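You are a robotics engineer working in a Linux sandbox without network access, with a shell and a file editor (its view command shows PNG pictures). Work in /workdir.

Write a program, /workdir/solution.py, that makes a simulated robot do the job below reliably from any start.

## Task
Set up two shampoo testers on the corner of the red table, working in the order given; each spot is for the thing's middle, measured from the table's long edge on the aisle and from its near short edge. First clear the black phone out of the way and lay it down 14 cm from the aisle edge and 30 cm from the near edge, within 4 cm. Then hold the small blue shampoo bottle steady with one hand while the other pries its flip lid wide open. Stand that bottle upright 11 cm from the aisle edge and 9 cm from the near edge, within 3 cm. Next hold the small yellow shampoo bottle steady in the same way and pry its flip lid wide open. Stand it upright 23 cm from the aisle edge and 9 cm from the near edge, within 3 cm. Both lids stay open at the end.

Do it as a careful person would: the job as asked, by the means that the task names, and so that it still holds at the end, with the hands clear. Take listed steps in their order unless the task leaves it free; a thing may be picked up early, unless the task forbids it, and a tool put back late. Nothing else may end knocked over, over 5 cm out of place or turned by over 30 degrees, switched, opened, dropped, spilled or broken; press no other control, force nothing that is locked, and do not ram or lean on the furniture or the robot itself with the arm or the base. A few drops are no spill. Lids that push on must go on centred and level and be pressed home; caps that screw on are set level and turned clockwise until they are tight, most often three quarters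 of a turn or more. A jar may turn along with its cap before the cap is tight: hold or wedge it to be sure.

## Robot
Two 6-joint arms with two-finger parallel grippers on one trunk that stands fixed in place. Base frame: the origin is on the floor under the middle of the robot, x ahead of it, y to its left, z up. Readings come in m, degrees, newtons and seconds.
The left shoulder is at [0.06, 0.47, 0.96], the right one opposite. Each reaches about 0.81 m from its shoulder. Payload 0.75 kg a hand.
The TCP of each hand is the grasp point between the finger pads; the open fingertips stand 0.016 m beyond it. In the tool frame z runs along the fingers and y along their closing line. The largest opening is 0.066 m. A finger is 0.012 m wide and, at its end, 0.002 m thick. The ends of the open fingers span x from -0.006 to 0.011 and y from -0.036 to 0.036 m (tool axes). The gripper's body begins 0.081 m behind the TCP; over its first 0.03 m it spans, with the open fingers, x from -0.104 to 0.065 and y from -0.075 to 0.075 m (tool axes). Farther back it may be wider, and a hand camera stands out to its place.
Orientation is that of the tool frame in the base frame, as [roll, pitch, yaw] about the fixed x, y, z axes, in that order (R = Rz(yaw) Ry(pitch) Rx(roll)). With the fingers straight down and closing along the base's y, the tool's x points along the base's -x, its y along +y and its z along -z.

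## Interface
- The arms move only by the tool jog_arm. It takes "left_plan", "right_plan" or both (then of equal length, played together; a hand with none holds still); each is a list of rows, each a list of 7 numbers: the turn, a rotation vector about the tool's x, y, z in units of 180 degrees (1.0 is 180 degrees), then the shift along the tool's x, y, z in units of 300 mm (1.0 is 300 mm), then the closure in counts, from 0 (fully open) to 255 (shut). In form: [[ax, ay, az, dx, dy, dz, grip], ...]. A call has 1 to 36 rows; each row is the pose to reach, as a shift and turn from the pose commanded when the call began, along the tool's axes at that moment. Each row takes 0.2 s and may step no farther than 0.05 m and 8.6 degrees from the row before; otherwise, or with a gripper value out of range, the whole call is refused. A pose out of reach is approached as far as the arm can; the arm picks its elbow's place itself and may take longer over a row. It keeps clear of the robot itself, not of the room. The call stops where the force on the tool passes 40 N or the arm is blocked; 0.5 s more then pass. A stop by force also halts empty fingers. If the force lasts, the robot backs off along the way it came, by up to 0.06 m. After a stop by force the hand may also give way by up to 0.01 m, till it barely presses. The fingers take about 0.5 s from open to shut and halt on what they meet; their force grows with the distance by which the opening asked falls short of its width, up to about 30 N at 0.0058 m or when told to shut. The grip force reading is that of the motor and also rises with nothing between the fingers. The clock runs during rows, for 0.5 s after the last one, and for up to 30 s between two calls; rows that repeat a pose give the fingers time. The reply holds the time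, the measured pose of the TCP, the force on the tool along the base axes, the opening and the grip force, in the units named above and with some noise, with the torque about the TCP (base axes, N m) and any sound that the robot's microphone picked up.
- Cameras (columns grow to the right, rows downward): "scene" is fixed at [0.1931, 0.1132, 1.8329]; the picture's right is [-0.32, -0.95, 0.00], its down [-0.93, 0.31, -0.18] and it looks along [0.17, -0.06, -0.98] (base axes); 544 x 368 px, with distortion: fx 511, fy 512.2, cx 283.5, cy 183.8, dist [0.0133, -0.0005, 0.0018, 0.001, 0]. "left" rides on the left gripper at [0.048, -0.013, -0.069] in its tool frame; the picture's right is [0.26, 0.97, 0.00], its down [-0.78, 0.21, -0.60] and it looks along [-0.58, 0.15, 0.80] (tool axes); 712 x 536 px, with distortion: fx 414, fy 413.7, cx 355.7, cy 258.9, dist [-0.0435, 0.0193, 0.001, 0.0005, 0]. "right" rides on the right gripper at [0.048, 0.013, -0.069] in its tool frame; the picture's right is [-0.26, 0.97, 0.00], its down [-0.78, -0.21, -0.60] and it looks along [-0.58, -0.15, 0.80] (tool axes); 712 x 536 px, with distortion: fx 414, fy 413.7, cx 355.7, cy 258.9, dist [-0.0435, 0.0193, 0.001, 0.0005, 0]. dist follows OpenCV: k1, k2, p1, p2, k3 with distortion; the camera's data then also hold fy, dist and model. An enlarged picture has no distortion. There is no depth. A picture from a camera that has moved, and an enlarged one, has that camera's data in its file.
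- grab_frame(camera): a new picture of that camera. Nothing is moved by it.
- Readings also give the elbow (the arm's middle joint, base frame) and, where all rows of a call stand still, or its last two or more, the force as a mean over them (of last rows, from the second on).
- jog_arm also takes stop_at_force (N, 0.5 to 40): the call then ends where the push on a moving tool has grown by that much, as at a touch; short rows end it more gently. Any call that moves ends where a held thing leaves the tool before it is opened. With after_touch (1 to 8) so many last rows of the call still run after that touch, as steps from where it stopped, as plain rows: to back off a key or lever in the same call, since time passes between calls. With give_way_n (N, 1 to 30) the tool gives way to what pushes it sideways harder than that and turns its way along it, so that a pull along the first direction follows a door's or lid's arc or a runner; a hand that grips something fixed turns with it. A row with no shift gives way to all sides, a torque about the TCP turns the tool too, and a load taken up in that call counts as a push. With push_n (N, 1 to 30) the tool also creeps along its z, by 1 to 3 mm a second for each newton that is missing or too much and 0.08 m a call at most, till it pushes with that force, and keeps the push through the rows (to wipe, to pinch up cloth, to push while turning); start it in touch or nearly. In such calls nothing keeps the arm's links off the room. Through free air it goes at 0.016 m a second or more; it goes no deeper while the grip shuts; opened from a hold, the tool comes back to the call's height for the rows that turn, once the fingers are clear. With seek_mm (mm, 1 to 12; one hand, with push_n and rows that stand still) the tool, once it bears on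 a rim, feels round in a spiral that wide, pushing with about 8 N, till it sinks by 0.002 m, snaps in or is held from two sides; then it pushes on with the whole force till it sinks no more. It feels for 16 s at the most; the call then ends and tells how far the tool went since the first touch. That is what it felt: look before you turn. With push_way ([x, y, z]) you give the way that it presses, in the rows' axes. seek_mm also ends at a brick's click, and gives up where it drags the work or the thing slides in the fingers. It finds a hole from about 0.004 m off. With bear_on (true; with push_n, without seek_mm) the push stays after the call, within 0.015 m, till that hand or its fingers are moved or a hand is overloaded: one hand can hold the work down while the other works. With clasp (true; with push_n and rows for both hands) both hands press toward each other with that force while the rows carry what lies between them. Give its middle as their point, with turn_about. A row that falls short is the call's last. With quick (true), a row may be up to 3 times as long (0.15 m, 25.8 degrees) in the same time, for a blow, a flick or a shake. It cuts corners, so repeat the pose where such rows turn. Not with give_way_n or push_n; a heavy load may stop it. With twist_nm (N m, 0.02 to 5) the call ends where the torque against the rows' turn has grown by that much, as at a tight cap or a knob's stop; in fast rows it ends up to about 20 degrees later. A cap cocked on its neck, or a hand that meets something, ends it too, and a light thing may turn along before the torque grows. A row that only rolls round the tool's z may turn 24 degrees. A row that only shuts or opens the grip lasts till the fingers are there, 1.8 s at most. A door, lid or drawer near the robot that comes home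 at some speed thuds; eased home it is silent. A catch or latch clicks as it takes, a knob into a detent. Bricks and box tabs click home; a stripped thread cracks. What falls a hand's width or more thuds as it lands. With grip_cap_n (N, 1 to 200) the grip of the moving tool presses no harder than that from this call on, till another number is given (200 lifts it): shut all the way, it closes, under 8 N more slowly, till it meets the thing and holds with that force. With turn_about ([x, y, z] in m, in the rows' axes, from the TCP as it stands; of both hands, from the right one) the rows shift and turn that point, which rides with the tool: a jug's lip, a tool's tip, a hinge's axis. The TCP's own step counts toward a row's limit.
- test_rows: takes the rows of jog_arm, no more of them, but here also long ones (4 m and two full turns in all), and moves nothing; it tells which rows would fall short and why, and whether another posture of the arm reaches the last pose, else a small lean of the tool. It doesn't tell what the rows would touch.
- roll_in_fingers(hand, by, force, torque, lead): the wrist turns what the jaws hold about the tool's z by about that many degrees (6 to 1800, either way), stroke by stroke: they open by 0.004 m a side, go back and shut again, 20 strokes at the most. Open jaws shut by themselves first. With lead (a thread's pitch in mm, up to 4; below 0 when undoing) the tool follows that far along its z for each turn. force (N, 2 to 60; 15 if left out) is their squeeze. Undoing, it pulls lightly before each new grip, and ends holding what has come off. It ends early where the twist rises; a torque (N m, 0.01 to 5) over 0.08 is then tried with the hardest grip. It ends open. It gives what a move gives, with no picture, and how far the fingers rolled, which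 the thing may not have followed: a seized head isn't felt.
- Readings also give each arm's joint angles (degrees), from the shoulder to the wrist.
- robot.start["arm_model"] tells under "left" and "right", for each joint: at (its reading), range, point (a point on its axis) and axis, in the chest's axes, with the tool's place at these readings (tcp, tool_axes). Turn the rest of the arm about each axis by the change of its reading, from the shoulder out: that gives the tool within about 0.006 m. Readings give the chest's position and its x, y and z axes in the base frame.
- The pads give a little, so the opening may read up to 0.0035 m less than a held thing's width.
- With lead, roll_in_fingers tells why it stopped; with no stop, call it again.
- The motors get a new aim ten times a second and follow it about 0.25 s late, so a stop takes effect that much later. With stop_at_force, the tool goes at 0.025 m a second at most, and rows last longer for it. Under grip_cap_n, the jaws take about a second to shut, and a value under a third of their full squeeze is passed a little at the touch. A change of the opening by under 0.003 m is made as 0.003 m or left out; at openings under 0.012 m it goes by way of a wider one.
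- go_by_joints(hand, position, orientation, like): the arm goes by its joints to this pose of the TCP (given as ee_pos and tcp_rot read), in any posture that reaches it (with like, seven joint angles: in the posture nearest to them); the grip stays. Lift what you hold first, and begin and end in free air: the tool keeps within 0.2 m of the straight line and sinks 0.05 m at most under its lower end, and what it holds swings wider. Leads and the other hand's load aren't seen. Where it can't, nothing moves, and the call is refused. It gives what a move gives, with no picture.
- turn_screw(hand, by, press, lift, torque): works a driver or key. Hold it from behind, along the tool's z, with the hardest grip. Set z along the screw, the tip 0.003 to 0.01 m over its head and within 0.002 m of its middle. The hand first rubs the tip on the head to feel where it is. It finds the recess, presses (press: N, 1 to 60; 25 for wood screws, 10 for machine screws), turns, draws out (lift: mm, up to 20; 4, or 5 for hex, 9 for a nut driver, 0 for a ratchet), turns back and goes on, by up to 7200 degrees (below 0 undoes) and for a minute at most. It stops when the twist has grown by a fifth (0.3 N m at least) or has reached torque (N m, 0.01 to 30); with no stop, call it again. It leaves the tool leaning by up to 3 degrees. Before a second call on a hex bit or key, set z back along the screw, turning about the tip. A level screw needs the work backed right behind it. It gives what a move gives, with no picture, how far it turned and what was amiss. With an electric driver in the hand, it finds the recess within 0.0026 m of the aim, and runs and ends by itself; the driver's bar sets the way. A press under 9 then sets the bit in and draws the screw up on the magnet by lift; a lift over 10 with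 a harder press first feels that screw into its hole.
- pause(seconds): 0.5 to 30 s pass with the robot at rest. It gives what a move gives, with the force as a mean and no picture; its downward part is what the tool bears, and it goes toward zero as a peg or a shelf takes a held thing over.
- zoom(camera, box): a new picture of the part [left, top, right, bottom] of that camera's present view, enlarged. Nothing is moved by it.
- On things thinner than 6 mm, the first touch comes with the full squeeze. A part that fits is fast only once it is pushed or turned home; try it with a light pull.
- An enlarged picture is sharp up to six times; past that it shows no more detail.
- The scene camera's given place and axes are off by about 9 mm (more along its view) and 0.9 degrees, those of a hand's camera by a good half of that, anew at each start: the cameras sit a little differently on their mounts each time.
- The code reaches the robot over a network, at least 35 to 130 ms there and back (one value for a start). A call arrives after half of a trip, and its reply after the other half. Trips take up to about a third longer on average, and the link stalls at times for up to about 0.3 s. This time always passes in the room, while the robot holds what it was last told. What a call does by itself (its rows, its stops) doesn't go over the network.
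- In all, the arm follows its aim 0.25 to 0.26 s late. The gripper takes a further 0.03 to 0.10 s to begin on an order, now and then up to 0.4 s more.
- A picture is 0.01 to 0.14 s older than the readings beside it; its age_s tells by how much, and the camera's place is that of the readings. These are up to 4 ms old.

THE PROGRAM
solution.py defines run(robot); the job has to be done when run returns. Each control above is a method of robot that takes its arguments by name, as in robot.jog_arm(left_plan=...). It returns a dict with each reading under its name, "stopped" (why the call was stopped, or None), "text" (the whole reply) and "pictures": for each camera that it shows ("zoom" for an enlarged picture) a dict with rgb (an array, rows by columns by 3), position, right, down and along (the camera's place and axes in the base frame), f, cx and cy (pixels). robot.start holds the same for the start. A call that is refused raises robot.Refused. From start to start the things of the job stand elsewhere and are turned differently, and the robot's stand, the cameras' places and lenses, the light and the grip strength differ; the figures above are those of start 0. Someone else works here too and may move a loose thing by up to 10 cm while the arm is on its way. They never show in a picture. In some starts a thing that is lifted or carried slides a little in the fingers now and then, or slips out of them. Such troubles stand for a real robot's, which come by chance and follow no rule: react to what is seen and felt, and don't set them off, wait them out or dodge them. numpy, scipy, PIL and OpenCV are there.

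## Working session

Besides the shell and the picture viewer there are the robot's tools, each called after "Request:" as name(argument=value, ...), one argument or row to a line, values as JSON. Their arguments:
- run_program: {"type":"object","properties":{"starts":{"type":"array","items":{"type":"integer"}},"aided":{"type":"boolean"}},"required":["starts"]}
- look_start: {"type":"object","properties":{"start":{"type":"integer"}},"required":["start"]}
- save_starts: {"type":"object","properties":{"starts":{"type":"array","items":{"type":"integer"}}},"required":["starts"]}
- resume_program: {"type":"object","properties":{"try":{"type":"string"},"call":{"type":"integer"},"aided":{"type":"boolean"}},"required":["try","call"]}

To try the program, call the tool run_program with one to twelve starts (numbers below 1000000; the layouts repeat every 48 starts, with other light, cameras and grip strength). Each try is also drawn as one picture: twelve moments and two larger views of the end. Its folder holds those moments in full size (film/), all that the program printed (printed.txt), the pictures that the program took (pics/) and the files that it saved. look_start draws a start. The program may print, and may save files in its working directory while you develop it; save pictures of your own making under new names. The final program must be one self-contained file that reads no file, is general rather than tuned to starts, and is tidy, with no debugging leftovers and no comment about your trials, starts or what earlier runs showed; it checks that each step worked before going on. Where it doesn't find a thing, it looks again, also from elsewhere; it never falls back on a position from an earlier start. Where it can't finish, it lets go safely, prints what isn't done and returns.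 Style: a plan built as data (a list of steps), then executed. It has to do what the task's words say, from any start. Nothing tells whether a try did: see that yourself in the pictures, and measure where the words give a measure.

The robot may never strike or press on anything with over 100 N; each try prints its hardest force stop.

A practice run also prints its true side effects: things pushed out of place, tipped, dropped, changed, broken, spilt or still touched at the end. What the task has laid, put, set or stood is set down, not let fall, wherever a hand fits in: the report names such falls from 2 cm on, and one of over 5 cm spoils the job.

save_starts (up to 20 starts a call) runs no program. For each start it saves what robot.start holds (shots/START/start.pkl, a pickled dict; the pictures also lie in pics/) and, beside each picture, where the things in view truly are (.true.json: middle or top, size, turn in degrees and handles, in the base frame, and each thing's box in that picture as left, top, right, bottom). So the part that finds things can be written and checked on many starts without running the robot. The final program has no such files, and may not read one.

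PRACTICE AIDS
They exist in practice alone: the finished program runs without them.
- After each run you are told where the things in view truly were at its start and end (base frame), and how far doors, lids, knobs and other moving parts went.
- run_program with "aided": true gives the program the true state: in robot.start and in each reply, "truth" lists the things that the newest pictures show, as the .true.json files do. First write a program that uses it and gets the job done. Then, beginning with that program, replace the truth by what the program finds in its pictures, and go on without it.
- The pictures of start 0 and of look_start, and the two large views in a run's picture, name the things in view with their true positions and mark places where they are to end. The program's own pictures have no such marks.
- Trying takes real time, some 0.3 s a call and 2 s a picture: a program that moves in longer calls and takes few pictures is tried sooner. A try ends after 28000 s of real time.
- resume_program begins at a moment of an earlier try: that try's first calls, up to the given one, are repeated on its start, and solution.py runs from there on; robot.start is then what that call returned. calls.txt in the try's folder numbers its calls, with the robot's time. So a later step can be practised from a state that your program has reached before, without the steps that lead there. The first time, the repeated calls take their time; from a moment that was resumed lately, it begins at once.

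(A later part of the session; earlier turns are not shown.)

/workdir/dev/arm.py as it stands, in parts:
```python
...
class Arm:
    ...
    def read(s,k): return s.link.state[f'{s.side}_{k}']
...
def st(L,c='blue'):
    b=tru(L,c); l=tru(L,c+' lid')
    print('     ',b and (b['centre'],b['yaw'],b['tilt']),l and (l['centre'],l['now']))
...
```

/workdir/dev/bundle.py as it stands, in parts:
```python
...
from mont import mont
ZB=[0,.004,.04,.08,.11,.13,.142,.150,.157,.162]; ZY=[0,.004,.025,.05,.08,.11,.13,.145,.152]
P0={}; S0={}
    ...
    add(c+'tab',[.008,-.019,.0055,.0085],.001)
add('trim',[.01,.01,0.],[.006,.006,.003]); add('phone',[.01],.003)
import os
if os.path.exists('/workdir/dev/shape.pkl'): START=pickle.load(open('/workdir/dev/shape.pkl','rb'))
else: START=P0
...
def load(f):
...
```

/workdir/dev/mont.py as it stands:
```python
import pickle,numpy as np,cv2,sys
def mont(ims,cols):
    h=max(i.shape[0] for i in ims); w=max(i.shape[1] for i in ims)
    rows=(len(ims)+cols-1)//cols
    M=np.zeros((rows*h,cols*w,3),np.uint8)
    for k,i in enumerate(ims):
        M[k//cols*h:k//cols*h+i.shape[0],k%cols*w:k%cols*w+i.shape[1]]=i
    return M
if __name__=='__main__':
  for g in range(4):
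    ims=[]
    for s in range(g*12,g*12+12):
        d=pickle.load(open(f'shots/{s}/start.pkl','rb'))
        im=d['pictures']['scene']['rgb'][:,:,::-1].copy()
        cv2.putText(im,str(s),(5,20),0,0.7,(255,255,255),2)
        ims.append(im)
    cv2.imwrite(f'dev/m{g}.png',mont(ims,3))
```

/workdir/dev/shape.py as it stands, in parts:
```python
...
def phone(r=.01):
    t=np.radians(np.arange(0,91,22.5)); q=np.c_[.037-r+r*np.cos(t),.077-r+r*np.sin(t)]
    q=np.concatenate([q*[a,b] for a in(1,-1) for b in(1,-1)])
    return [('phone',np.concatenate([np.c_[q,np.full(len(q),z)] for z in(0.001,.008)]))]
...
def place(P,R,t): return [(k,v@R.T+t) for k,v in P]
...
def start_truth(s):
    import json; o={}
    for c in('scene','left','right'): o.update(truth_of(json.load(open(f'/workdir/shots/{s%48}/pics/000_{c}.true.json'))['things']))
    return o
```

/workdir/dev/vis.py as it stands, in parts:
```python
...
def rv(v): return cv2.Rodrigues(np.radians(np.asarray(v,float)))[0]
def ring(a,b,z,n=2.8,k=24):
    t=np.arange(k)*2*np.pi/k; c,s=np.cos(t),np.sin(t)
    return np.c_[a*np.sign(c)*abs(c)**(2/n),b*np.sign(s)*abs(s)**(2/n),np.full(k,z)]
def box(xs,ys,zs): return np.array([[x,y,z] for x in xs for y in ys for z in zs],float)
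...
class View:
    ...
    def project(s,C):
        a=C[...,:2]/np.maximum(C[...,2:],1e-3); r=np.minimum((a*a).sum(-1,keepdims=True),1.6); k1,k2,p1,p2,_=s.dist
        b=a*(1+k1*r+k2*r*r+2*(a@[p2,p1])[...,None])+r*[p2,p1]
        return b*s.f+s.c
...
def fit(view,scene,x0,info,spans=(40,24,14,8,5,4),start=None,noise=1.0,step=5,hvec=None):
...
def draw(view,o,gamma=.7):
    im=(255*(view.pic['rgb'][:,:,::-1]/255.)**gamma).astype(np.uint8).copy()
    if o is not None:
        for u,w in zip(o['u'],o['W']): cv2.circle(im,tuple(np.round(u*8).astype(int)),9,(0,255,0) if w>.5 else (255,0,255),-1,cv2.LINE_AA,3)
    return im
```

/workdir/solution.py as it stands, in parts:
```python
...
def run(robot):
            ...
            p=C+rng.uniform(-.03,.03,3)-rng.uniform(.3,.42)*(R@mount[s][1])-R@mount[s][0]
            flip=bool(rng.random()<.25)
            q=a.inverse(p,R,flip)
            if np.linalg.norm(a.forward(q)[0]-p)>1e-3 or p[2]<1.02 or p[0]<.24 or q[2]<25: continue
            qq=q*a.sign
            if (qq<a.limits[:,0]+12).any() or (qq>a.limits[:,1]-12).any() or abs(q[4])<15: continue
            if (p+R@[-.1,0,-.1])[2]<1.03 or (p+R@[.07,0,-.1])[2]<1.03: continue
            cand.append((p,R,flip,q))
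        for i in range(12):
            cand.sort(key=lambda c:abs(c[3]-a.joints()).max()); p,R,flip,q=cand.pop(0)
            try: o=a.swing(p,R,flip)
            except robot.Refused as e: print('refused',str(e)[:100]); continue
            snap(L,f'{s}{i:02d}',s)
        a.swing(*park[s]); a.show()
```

View /workdir/dev/v.png

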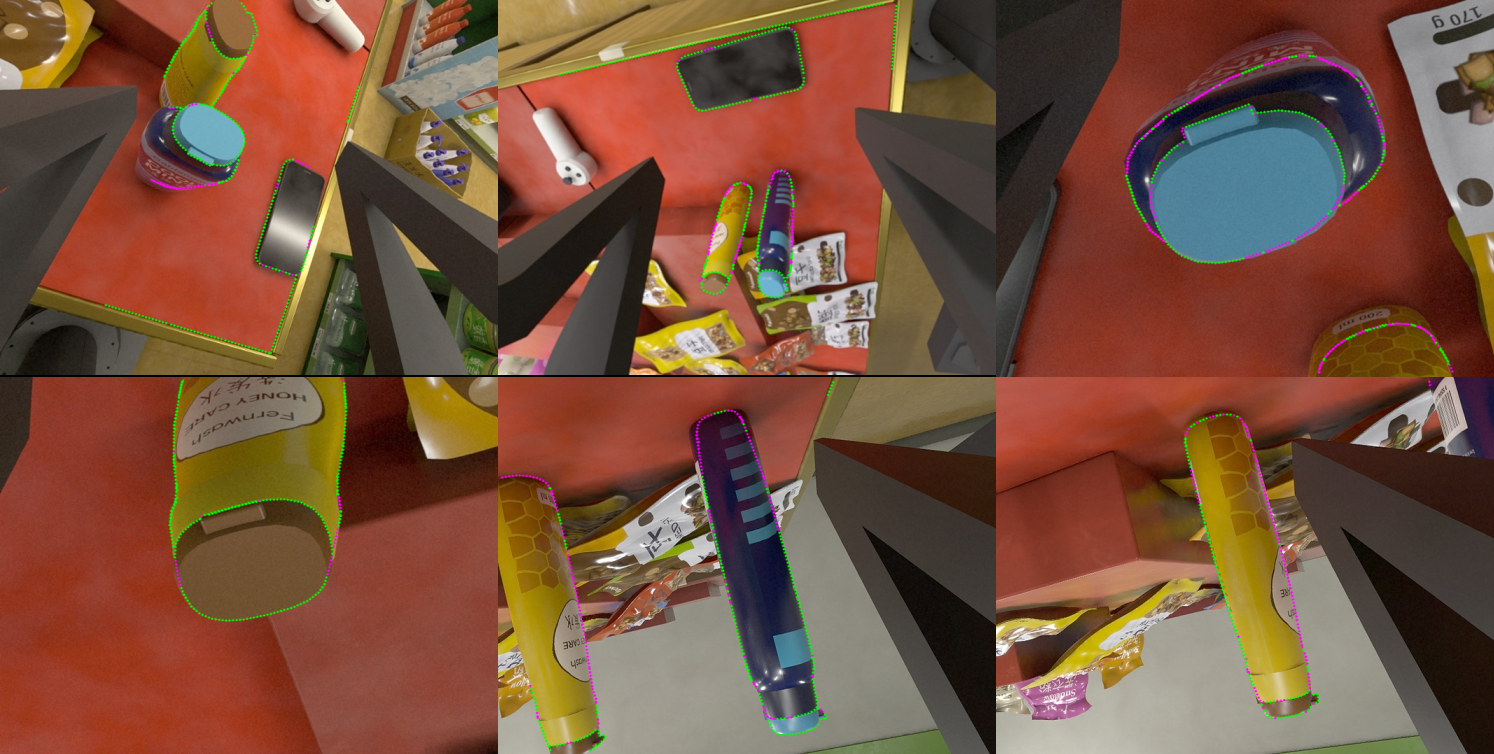

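```bash
cd /workdir; python3 - <<'EOF'
import pickle,numpy as np,re
P=pickle.load(open('dev/shape.pkl','rb'))
P['yellowa']=np.r_[P['yellowa'][:-1],.0225,.0245]; P['yellowb']=np.r_[P['yellowb'][:-1],.016,.0178]
P['bluea']=np.r_[P['bluea'][:-1],.026,.0245]; P['blueb']=np.r_[P['blueb'][:-1],.0175,.0168]
pickle.dump(P,open('dev/shape.pkl','wb'))
s=open('dev/bundle.py').read().replace('.145,.152]','.145,.1515,.152]').replace('.157,.162]','.157,.1615,.162]').replace("[.01,.01,0.],[.006,.006,.003]","[.02,.02,0.],[.006,.006,.003]")
open('dev/bundle.py','w').write(s)
EOF
OMP_NUM_THREADS=1 python3 dev/bundle.py 12 | tail -14
cat > dev/errfit.py <<'EOF'
import sys; sys.path.insert(0,'/workdir/dev')
from vis import *
from scipy.optimize import least_squares
D=pickle.load(open('dev/camposes.pkl','rb'))
sh={'left':np.array([.06,.47,.96]),'right':np.array([.06,-.47,.96])}
def axes(side,qr):
    g=-1 if side=='left' else 1; q=qr*[g,1,1,g,1,g]
    R1=Rot.from_euler('z',q[0],degrees=True).as_matrix(); out=R1[:,0]; y=R1[:,1]; up=np.array([0,0,1.])
    a=np.radians([q[1]+11.2,q[1]+q[2]]); el=sh[side]+.306*(np.sin(a[0])*out+np.cos(a[0])*up); f=np.sin(a[1])*out+np.cos(a[1])*up; w=el+.3*f
    F=Rot.from_euler('ZYZ',[q[0],q[1]+q[2],q[3]],degrees=True).as_matrix(); R=F@Rot.from_euler('YZ',q[4:],degrees=True).as_matrix()
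    A=np.array([up,y,y,f,F[:,1],R[:,2]]); P=np.array([sh[side],sh[side],el,w,w,w])
    com=[(sh[side]+el)/2,(el+w)/2,w+.1*R[:,2]+.01*R[:,0]*0]; m=[.9,1.1,1.0]
    tau=[sum(mm*np.cross(c-P[j],-up)@A[j] for c,mm in list(zip(com,m))[[0,0,1,1,2,2][j]:])*9.8 for j in range(6)]
    return q,A,P,np.array(tau),R
if __name__=='__main__':
  for s in(0,2,3):
    for side in('left','right'):
        d=[e for e in D if e['s']==s and e['side']==side and '012_' in e['name']]
        rows=[];y=[]
        for e in d:
            q,A,P,tau,R=axes(side,e['q'])
            Jq=np.r_[np.cross(A,e['t']-P).T*np.pi/180*1000,A.T]
            Jm=np.block([[e['Rt'],np.zeros((3,3))],[np.zeros((3,3)),e['Rt']]])
            rows.append(np.c_[Jq,Jm,(Jq*tau)[:,1:5],np.r_[np.eye(3),np.zeros((3,3))]]); y.append(np.r_[e['x'][:3]*1000,e['x'][3:]])
        w=np.array([1,1,1,4,4,4.]); M=np.concatenate([r*w[:,None] for r in rows]); Y=np.concatenate([v*w for v in y])
        for name,sig in(('offs',[2]*6+[4]*3+[.5]*3+[1e-6]*7),('sag',[2]*6+[4]*3+[.5]*3+[.2,.2,2,2]+[1e-6]*3),('base',[2]*6+[4]*3+[.5]*3+[.2,.2,2,2]+[5]*3)):
            x=np.linalg.solve(M.T@M+np.diag(np.array(sig)**-2.),M.T@Y); r=((Y-M@x).reshape(-1,6)/w)
            print(s,side,name,'raw',np.array(y).std(0).round(1),'res',r.std(0).round(2),'off',x[:6].round(1),'mount',x[6:12].round(1),'sag',x[12:16].round(2),x[16:].round(1))
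EOF
python3 dev/errfit.py
```

```text
10 0.67 [0.36 0.43 0.47 0.47 0.57 0.57]
11 0.67 [0.36 0.43 0.47 0.48 0.57 0.58]
bluea [25.6 27.1 29.1 31.8 33.8 34.9 34.6 34.4 33.1 29.6 24.4] +- 1.1
blueb [13.1 14.7 19.3 19.3 19.5 19.8 19.6 19.3 18.7 17.9 16.6] +- 0.6
bluen [3051.8] +- 45.4
bluelid [  22.2   15.3   20.5   13.8 2560. ] +- 63.9
bluetab [  7.8 -18.    6.7   8.1] +- 0.5
yellowa [28.  30.2 32.8 33.  31.7 28.3 25.1 24.2 24.5 24.6] +- 0.6
yellowb [18.  19.6 20.2 20.1 20.1 19.7 18.2 17.1 17.8 18. ] +- 0.4
yellown [2239.9] +- 35.0
yellowlid [  20.7   15.    19.    13.3 2680.6] +- 87.5
yellowtab [  7.9 -18.    5.8   7.8] +- 0.4
trim [22.  21.2 -0.6] +- 0.2
phone [11.6] +- 0.3
0 left offs raw [1.9 1.7 2.5 1.  1.  0.5] res [0.63 1.39 1.1  0.21 0.19 0.16] off [ 0.5  0.4 -0.9 -0.3  1.7  2. ] mount [-0.7 -0.1  1.3  0.1 -0.   0.1] sag [-0. -0.  0.  0.] [0. 0. 0.]
0 left sag raw [1.9 1.7 2.5 1.  1.  0.5] res [0.63 1.44 1.07 0.19 0.18 0.18] off [ 0.5  0.7 -0.7 -0.3  1.6  2. ] mount [-0.6 -0.2  1.5  0.1  0.   0.1] sag [-0.02 -0.06  0.11  0.47] [0. 0. 0.]
0 left base raw [1.9 1.7 2.5 1.  1.  0.5] res [0.51 0.5  0.79 0.11 0.13 0.13] off [-0.3  0.5 -0.6 -0.1  1.5  1.2] mount [-1.8 -1.1  4.6  0.3 -0.1  0.1] sag [-0.02  0.    0.29  0.18] [4.5 4.4 4. ]
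0 right offs raw [2.9 2.2 1.8 0.6 0.5 0.3] res [0.9  1.47 1.31 0.3  0.14 0.2 ] off [ 0.2 -0.8  0.5 -0.  -0.1  2.8] mount [-4.2  0.3  7.8 -0.8  0.3  0.2] sag [-0.  0.  0.  0.] [0. 0. 0.]
0 right sag raw [2.9 2.2 1.8 0.6 0.5 0.3] res [0.88 1.45 1.1  0.29 0.1  0.21] off [ 0.3 -0.2  0.5 -0.  -0.1  2.9] mount [-4.   0.3  8.2 -0.8  0.4  0.2] sag [-0.06 -0.03  0.67  0.41] [0. 0. 0.]
0 right base raw [2.9 2.2 1.8 0.6 0.5 0.3] res [0.89 1.41 1.13 0.27 0.11 0.21] off [ 0.2 -0.5  0.8 -0.  -0.2  2.8] mount [-4.   0.3  9.  -0.8  0.4  0.2] sag [-0.05 -0.03  0.75  0.2 ] [-0.3  1.   0.9]
2 left offs raw [4.1 3.3 3.8 0.5 0.4 0.5] res [0.71 0.7  0.57 0.11 0.24 0.18] off [-1.  -0.2  0.5  3.  -0.7 -0.6] mount [-5.   2.4  3.8 -0.1 -0.  -0.1] sag [-0.  0.  0. -0.] [-0.  0. -0.]
2 left sag raw [4.1 3.3 3.8 0.5 0.4 0.5] res [0.73 0.65 0.47 0.16 0.17 0.17] off [-1.  -0.3 -0.2  3.  -0.7 -0.6] mount [-4.9  2.5  4.  -0.1  0.  -0.1] sag [ 0.01  0.13  0.53 -0.12] [-0.  0. -0.]
2 left base raw [4.1 3.3 3.8 0.5 0.4 0.5] res [0.71 0.51 0.52 0.1  0.13 0.14] off [-0.6 -0.1 -0.4  2.8 -0.6 -0.2] mount [-4.2  2.9  2.2 -0.3  0.1 -0. ] sag [0.   0.11 0.42 0.04] [-2.8 -2.6 -2.2]
2 right offs raw [1.7 1.6 1.4 0.4 0.3 0.3] res [1.03 1.05 1.04 0.17 0.11 0.19] off [-0.3  0.1 -0.   0.9 -0.1  1. ] mount [ 1.4 -3.1  1.3 -0.   0.2  0.1] sag [-0. -0. -0. -0.] [0. 0. 0.]
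2 right sag raw [1.7 1.6 1.4 0.4 0.3 0.3] res [1.05 1.01 1.03 0.16 0.11 0.19] off [-0.3  0.4  0.2  0.9 -0.1  1. ] mount [ 1.4 -3.1  1.1 -0.   0.2  0.1] sag [-0.03 -0.04 -0.15 -0.11] [0. 0. 0.]
2 right base raw [1.7 1.6 1.4 0.4 0.3 0.3] res [0.97 0.98 0.98 0.15 0.1  0.2 ] off [-0.4  0.1  0.2  1.  -0.2  0.9] mount [ 1.4 -3.4  2.3  0.   0.2  0.1] sag [-0.02  0.02 -0.02 -0.4 ] [-0.1  1.1  1.6]
3 left offs raw [1.4 1.6 1.4 0.9 0.5 0.5] res [0.76 0.47 0.6  0.07 0.16 0.13] off [-0.5 -0.  -0.   1.6 -0.2 -2.3] mount [ 0.8 -0.   4.5  0.2  0.2 -0.2] sag [0. 0. 0. 0.] [0. 0. 0.]
3 left sag raw [1.4 1.6 1.4 0.9 0.5 0.5] res [0.75 0.46 0.57 0.07 0.17 0.13] off [-0.5 -0.1 -0.1  1.5 -0.2 -2.3] mount [ 0.8 -0.   4.6  0.2  0.2 -0.1] sag [0.01 0.01 0.04 0.1 ] [ 0. -0.  0.]
3 left base raw [1.4 1.6 1.4 0.9 0.5 0.5] res [0.76 0.41 0.57 0.07 0.17 0.13] off [-0.5 -0.2  0.   1.6 -0.2 -2.3] mount [ 0.8 -0.1  4.3  0.2  0.2 -0.1] sag [0.01 0.01 0.05 0.1 ] [ 0.6 -0.2 -0.4]
3 right offs raw [1.6 0.6 1.4 0.2 0.6 0.5] res [0.89 0.44 1.2  0.12 0.14 0.11] off [-0.   0.6 -0.4 -0.7  1.3 -0.4] mount [-1.6  1.5  1.9 -0.6  0.2 -0. ] sag [-0.  0. -0. -0.] [0. 0. 0.]
3 right sag raw [1.6 0.6 1.4 0.2 0.6 0.5] res [0.9  0.53 0.89 0.11 0.13 0.12] off [-0.   1.4 -0.1 -0.7  1.3 -0.4] mount [-1.5  1.5  1.4 -0.6  0.1 -0. ] sag [-0.09 -0.07 -0.38 -0.31] [0. 0. 0.]
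3 right base raw [1.6 0.6 1.4 0.2 0.6 0.5] res [0.86 0.37 0.83 0.1  0.13 0.13] off [-0.1  0.7  0.6 -0.7  1.2 -0.4] mount [-0.5  1.8  0.3 -0.5  0.1 -0. ] sag [-0.06 -0.08 -0.34 -0.32] [ 1.3  3.1 -2. ]
```

```bash
cd /workdir; cat > dev/fbundle.py <<'EOF'
import sys,glob,time; sys.path.insert(0,'/workdir/dev')
from shape import *
from mont import mont
ZS=[-.004,-.03,-.055]
g0=np.r_[.016,-.0035,.0085,.0025, -.011,.012,0,.009, -.021,.0165,.003,.018, -.030,.021,.005,.027]; gs=np.r_[.0005,.002,.002,.0007,.003,.003,.0005,.003,[.004]*8]
def fing(g,w):
    S=[(g[0],g[1],g[2],0,g[3])]+[(z,*g[4+4*i:8+4*i]) for i,z in enumerate(ZS)]
    return [('finger',np.array([[x,sg*(w/2+y),z] for z,x0,x1,y0,y1 in pair for x in(x0,x1) for y in(y0,y1)])) for sg in(1,-1) for pair in zip(S,S[1:])]
V=[]
def addv(pic,st,side,name):
    v=View(pic); R=Rot.from_euler('xyz',st[side+'_tcp_rot'],degrees=True).as_matrix(); v.Rm,v.tm=R.T@v.R,R.T@(v.t-st[side+'_ee_pos']); v.wd=st[side+'_grip_width']; v.x=None; v.name=name; V.append(v)
for s in range(4,44):
    d=pickle.load(open(f'shots/{s}/start.pkl','rb'))
    for c in('left','right'): addv(d['pictures'][c],d,c,f'{s}{c}')
for f in ['012_start0/left00','012_start0/right03','012_start2/left04','012_start2/right05','012_start3/left01','012_start3/right06','009_start0/h_open','009_start0/h_shut']:
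    pic=pickle.load(open(f'runs/{f}.pkl','rb')); st=pic['state']; side=min(('left','right'),key=lambda c:np.linalg.norm(pic['position']-np.array(st[c+'_ee_pos']))); addv(pic,st,side,f)
def scene(v,g,x):
    R,t=rv(x[3:])@v.Rm,v.tm+x[:3]; return place(fing(g,v.wd),R.T,-R.T@t)
I=np.diag(np.array([.003]*3+[.3]*3)**-2.); g=g0.copy()
for it in range(9):
    A=np.diag(gs**-2.); b=-A@(g-g0); q=[]
    for v in V:
        x,H,o=fit(v,lambda x:scene(v,g,x),np.zeros(6),I,spans=(50,30,16,8,5) if it in(0,3,6) else (10,6),start=None if it in(0,3,6) else v.x,step=8); v.x=x; v.o=o; q.append(o['W'].mean())
        if q[-1]<.3: continue
        def px(g):
            C=np.concatenate([p for _,p in scene(v,g,x)]); return (v.project(C[o['i']]*(1-o['t'])+C[o['j']]*o['t'])*o['n']).sum(1)
        p0=px(g); Jg=np.stack([(px(g+e)-p0)/e.sum() for e in np.diag(gs*.02)],1)
        Jl=o['J']; k=o['k']; Hll=Jl.T@(Jl*k[:,None])+I; Hgl=Jg.T@(Jl*k[:,None])
        A+=Jg.T@(Jg*k[:,None])-Hgl@np.linalg.solve(Hll,Hgl.T); b+=Jg.T@(k*o['res'])-Hgl@np.linalg.solve(Hll,Jl.T@(k*o['res'])-I@x)
    g=g+np.linalg.solve(A,b); print(it,np.mean(q).round(3),np.sort(q)[:5].round(2),(g*1000).round(1))
X=np.array([v.x for v in V]); print(X[:80].mean(0),X[:80].std(0))
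for v in V[80:]: print(v.name,(v.x[:3]*1000).round(1),v.x[3:].round(2),v.o['W'].mean().round(2))
cv2.imwrite('dev/v.png',mont([cv2.resize(draw(v,v.o,.55),None,fx=.66,fy=.66,interpolation=cv2.INTER_AREA) for v in [V[0],V[3],V[82],V[83],V[85],V[87]]],3))
EOF
OMP_NUM_THREADS=1 python3 dev/fbundle.py
```

```text
0 0.391 [0.08 0.23 0.23 0.27 0.27] [ 14.7  -2.1  10.4   3.1  -9.9  13.3   0.8   9.9 -19.6  18.5   3.6  18.7 -27.9  21.9   5.8  27.5]
1 0.445 [0.09 0.28 0.29 0.29 0.31] [ 14.6  -2.8  11.    3.3  -9.1  14.    1.    9.6 -18.5  19.4   3.6  19.2 -27.1  22.1   5.9  27.6]
2 0.512 [0.08 0.3  0.33 0.33 0.34] [ 14.6  -3.5  10.8   3.2  -9.1  14.1   1.2   9.2 -18.5  19.5   3.8  19.7 -26.9  22.1   6.   27.6]
3 0.612 [0.3  0.32 0.33 0.35 0.36] [ 14.2  -3.3  10.6   2.8  -9.4  13.9   1.6   9.6 -18.7  19.2   4.1  20.6 -27.1  22.7   6.3  27.3]
4 0.668 [0.31 0.37 0.39 0.4  0.4 ] [ 14.1  -3.1  10.2   2.1  -9.5  13.7   1.7   9.7 -18.5  18.9   4.1  20.8 -27.3  22.6   6.4  27.3]
5 0.696 [0.31 0.38 0.42 0.42 0.43] [ 14.2  -2.9   9.9   1.8  -9.4  13.5   1.7   9.7 -18.4  18.7   4.1  21.  -27.2  22.6   6.5  27.4]
6 0.708 [0.26 0.4  0.41 0.43 0.48] [ 14.3  -2.7   9.8   1.7  -9.1  13.5   1.7   9.8 -18.2  18.6   4.1  21.2 -26.9  22.8   6.4  27.5]
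7 0.719 [0.3  0.45 0.46 0.5  0.52] [ 14.4  -2.5   9.7   1.6  -8.9  13.3   1.7   9.8 -18.   18.5   4.1  21.2 -26.8  23.5   6.4  27.5]
8 0.723 [0.28 0.45 0.47 0.51 0.52] [ 14.6  -2.4   9.5   1.5  -8.7  13.2   1.6   9.7 -17.9  18.4   4.1  21.1 -26.8  23.7   6.5  27.6]
[-0.      0.0002  0.002  -0.0431  0.0237  0.0321] [0.0042 0.0028 0.0049 0.1673 0.1447 0.253 ]
012_start0/left00 [-1.7 -1.1  2.7] [ 0.06 -0.01  0.02] 0.52
012_start0/right03 [-2.8  3.1  7.8] [-0.25  0.12  0.12] 0.63
012_start2/left04 [-3.4  4.   6.2] [-0.1  -0.06 -0.54] 0.74
012_start2/right05 [ 1.8 -1.7  5.7] [-0.04  0.21 -0.11] 0.72
012_start3/left01 [ 1.9 -0.5  5.9] [ 0.18  0.1  -0.25] 0.72
012_start3/right06 [-0.8  0.8  5. ] [-0.55  0.17  0.43] 0.74
009_start0/h_open [-2.4 -5.   2.6] [-0.01 -0.35 -0.81] 0.45
009_start0/h_shut [-2.2 -5.4  2.4] [-0.14 -0.31 -0.73] 0.47
```

View /workdir/dev/v.png

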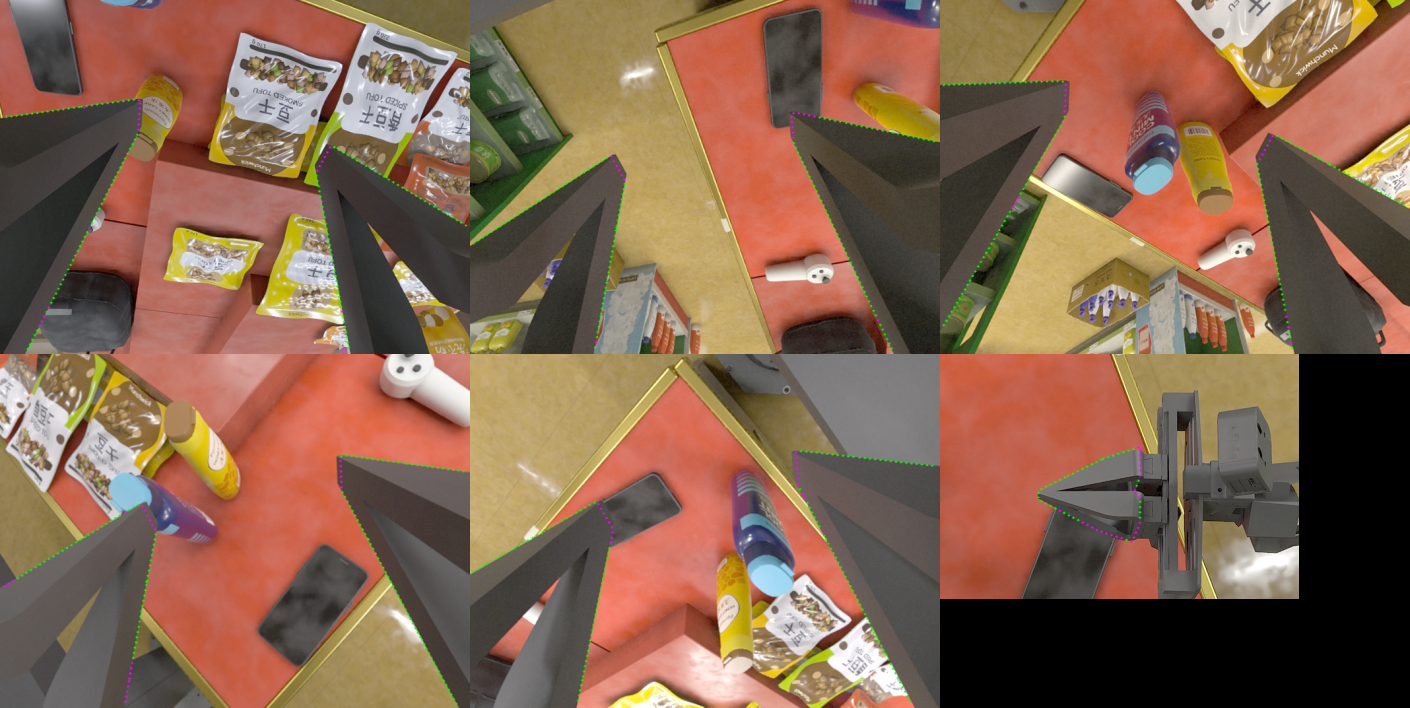

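```bash
cd /workdir; python3 - <<'EOF'
s=open('dev/fbundle.py').read()
a=s.index('ZS=');b=s.index('V=[]')
s=s[:a]+'''ZS=[-.055]
g0=np.r_[.016,-.003,.009,-.001,.0015, -.027,.0237,.0065,.028]; gs=np.r_[.0003,.002,.002,.001,.001,[.004]*4]
def fing(g,w):
    S=[tuple(g[:5]),(ZS[0],*g[5:])]
    return [('finger',np.array([[x,sg*(w/2+y),z] for z,x0,x1,y0,y1 in pair for x in(x0,x1) for y in(y0,y1)])) for sg in(1,-1) for pair in zip(S,S[1:])]
'''+s[b:]
s=s.replace("'009_start0/h_open','009_start0/h_shut'","'010_start0/r_near','010_start0/r_pre','010_start0/l_pre'").replace("V[85],V[87]","V[85],V[86]").replace("else (10,6)","else (14,10,8)").replace("(50,30,16,8,5)","(50,30,16,10,8)").replace('range(9)','range(12)').replace('step=8','step=5')
open('dev/fbundle.py','w').write(s)
EOF
OMP_NUM_THREADS=1 python3 dev/fbundle.py | tail -14
```

```text
8 0.792 [0.32 0.34 0.41 0.43 0.59] [ 15.6  -1.1   8.8  -0.5   1.2 -25.9  23.    6.2  31.8]
9 0.792 [0.32 0.35 0.41 0.42 0.59] [ 15.6  -1.1   8.8  -0.5   1.2 -25.9  23.    6.2  31.7]
10 0.792 [0.33 0.34 0.41 0.42 0.58] [ 15.6  -1.1   8.8  -0.5   1.2 -25.9  22.9   6.2  31.8]
11 0.792 [0.32 0.34 0.41 0.42 0.59] [ 15.6  -1.1   8.8  -0.5   1.2 -25.9  22.9   6.2  31.8]
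[ 0.      0.0002  0.0005 -0.0444 -0.0015  0.0334] [0.0043 0.0028 0.0051 0.1869 0.1524 0.2364]
012_start0/left00 [-1.7 -1.   0.8] [ 0.05 -0.02  0.05] 0.59
012_start0/right03 [-2.8  3.   5.9] [-0.24  0.1   0.06] 0.7
012_start2/left04 [-3.4  4.1  4.3] [-0.14 -0.1  -0.48] 0.82
012_start2/right05 [ 1.8 -1.8  3.8] [ 0.01  0.21 -0.16] 0.79
012_start3/left01 [ 1.9 -0.4  4.1] [ 0.17  0.09 -0.21] 0.79
012_start3/right06 [-0.7  0.7  3. ] [-0.58  0.15  0.35] 0.81
010_start0/r_near [-0.2  2.9  1.2] [-0.14  0.17 -0.02] 0.42
010_start0/r_pre [ 2.3 -3.5 -0.5] [-0.08  0.06  0.07] 0.34
010_start0/l_pre [-0.8 -0.8  1.5] [ 0.16  0.05 -0.03] 0.41
```

View /workdir/dev/v.png

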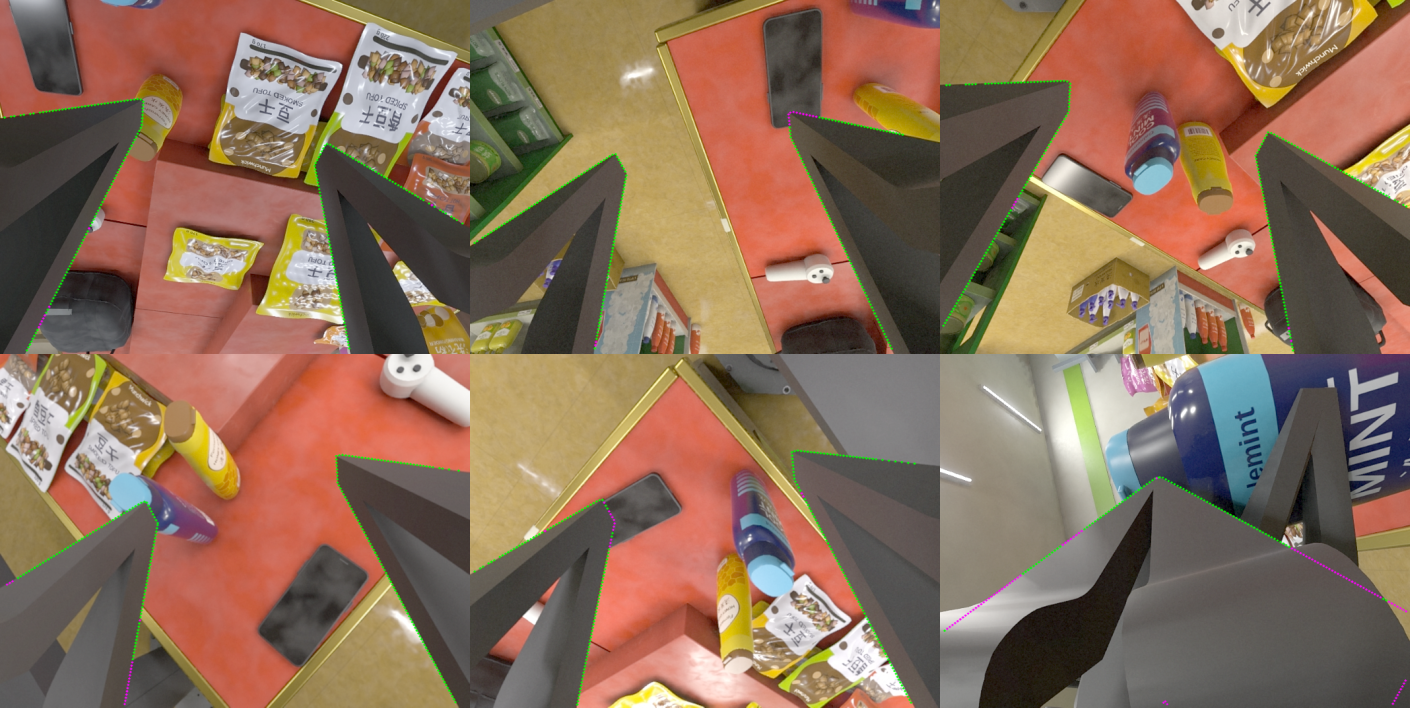

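```bash
cd /workdir; cat > dev/lay.py <<'EOF'
import sys; sys.path.insert(0,'/workdir/dev')
from shape import *
from mont import mont
ims=[]
for s in range(48):
    T=start_truth(s); im=np.full((165,170,3),255,np.uint8); c=T['table'][:2]
    def px(P): P=np.array(P)[...,:2]; return np.round(np.stack([165-(P[...,1])*380,160-(P[...,0])*380],-1)).astype(np.int32)
    cv2.rectangle(im,tuple(px([0,0])),tuple(px([.41,.42])),(0,0,200),1)
    for g in[(.3,.14),(.09,.11),(.09,.23)]: cv2.drawMarker(im,tuple(px(g)),(0,160,0),0,8)
    for k,pts,col in(('phone',phone()[0][1],(0,0,0)),('blue',ring(.035,.02,0),(200,60,0)),('yellow',ring(.033,.02,0),(0,170,220))):
        if k in T:
            R=rv([0,0,T[k][2]]); cv2.fillConvexPoly(im,cv2.convexHull(px(pts@R.T+np.r_[T[k][:2]-c,0])),col)
            if k!='phone': cv2.line(im,tuple(px(T[k][:2]-c)),tuple(px(T[k][:2]-c+(R@[0,-.035,0])[:2])),(0,0,255),1)
    cv2.putText(im,f'{s} {c[0]:.2f} {c[1]:.2f}',(2,12),0,.4,(0,0,0),1); ims.append(im)
cv2.imwrite('dev/v.png',mont(ims,8))
EOF
python3 dev/lay.py
```

```text
(no output)
```

View /workdir/dev/v.png

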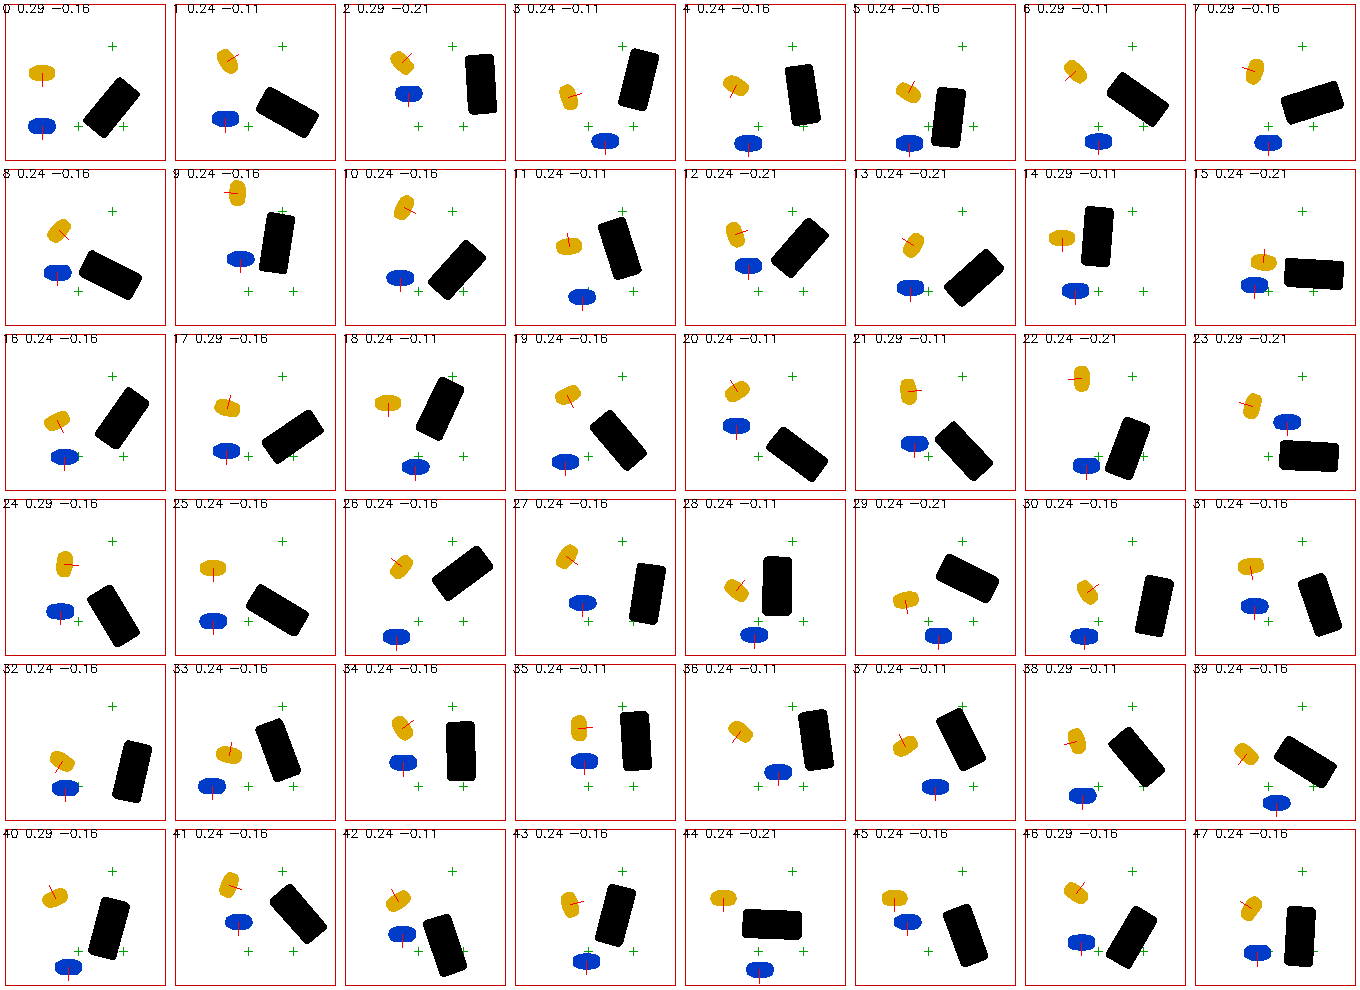

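```bash
cd /workdir; cat > dev/t2.py <<'EOF'
import sys; sys.path.insert(0,'/workdir/dev')
from bundle import *
X=pickle.load(open('dev/poses.pkl','rb')); ims=[]
def boxdraw(im,v,R,t,xs,ys,zs,col,Rb=np.eye(3),tb=0):
    B=box(xs,ys,zs)@Rb.T+tb
    for i in range(8):
        for j in range(i):
            if bin(i^j).count('1')==1:
                C=(np.linspace(B[i],B[j],30)-t)@R; C=C[C[:,2]>.03]; C=C[np.abs(C[:,:2]/C[:,2:]).max(1)<1.1]
                if len(C)>1: cv2.polylines(im,[v.project(C).round().astype(np.int32)],False,col,1)
for f in ['runs/012_start2/right07.pkl','runs/012_start2/left04.pkl','runs/012_start3/right02.pkl']:
    v=load(f); x=X[f]; R,t=rv(x[3:6])@v.R,v.t+x[:3]; im=draw(v,None,.6); c=np.r_[v.T['table'][:2],0]
    boxdraw(im,v,R,t,(.28,.8),(.31,.9),(.75,.82),(0,255,0),tb=c); boxdraw(im,v,R,t,(.08,.28),(.38,.9),(.75,.83),(255,255,0),tb=c); boxdraw(im,v,R,t,(.47,.58),(.06,.2),(.75,.81),(255,0,255),tb=c)
    boxdraw(im,v,R,t,(-.2,.17),(-.6,.6),(.80,.83),(0,255,255))
    ims.append(cv2.resize(im,None,fx=.7,fy=.7,interpolation=cv2.INTER_AREA))
for f in ['h_side','h_open','h_tip']:
    pic=pickle.load(open(f'runs/009_start0/{f}.pkl','rb')); v=View(pic); st=pic['state']; im=draw(v,None,.5)
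    side=max(('left','right'),key=lambda c:np.linalg.norm(pic['position']-np.array(st[c+'_ee_pos'])))
    Rt=Rot.from_euler('xyz',st[side+'_tcp_rot'],degrees=True).as_matrix(); p=np.array(st[side+'_ee_pos'])
    for b in[((-.025,.025),(-.075,.075),(-.111,-.081)),((-.104,.065),(-.024,.024),(-.14,-.081)),((-.035,.035),(-.035,.035),(-.23,-.11))]: boxdraw(im,v,v.R,v.t,*b,(0,255,0),Rt,p)
    ims.append(cv2.resize(im,(498,375),interpolation=cv2.INTER_AREA))
cv2.imwrite('dev/v.png',mont(ims,3))
EOF
python3 dev/t2.py
```

```text
(no output)
```

View /workdir/dev/v.png

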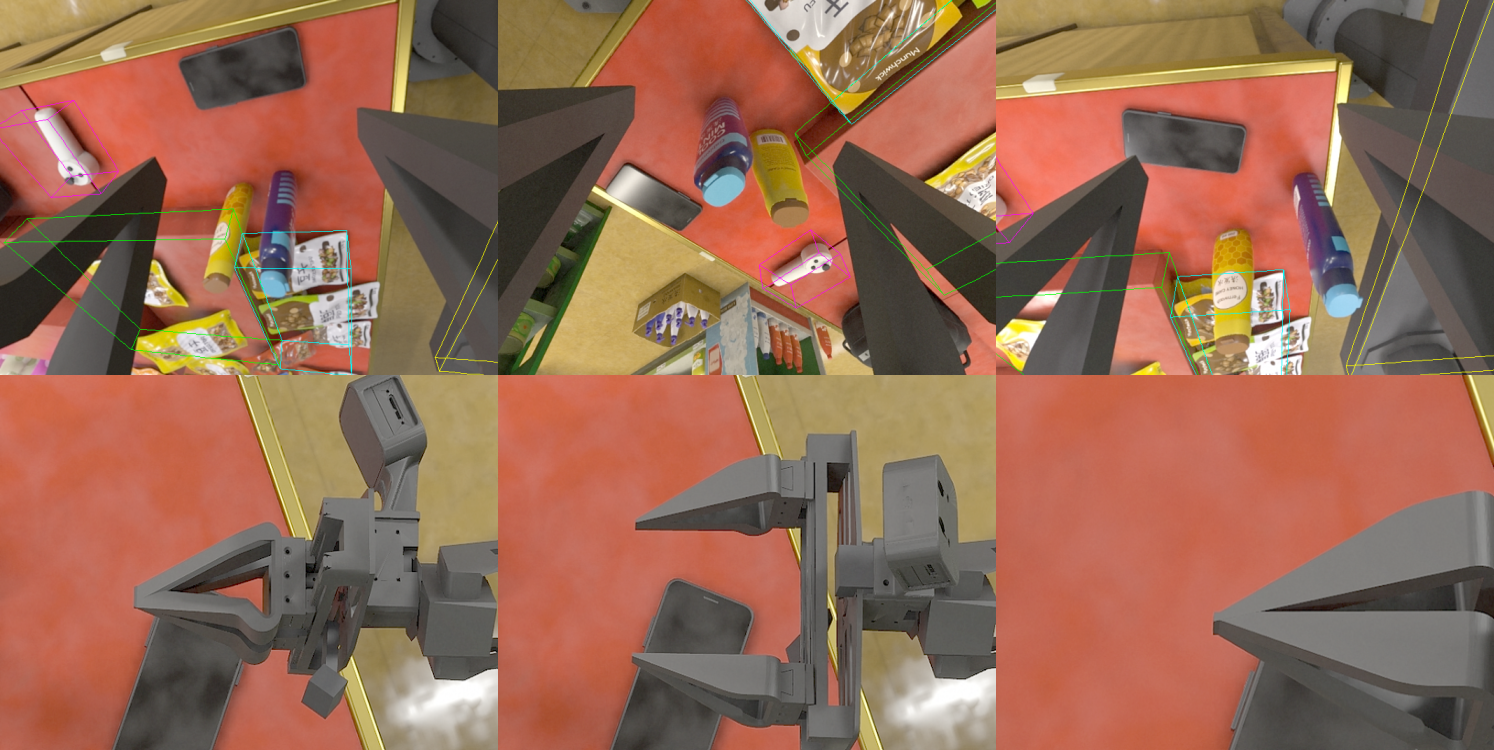

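```bash
cd /workdir; sed -i "s/side=max(('left','right'),key=lambda c:np.linalg.norm(pic\['position'\]-np.array(st\[c+'_ee_pos'\])))/side=min(('left','right'),key=lambda c:np.linalg.norm(v.project((np.array(st[c+'_ee_pos'])-v.t)@v.R)-[270,180]))/; s/^for f in \['runs.*/for f in []:/; s/for b in\[((-.025.*\]: boxdraw/for b in[((-.035,.035),(-.075,.075),(-.111,-.081)),((-.112,-.03),(-.024,.024),(-.15,-.095)),((.03,.066),(-.028,.028),(-.095,-.066)),((-.04,.04),(-.035,.035),(-.23,-.11)),((-.028,.026),(.033,.066),(-.081,-.055))]: boxdraw/; s/,'h_tip'\]/]/; s/(498,375)/(700,474)/" dev/t2.py; python3 dev/t2.py
```

```text
(no output)
```

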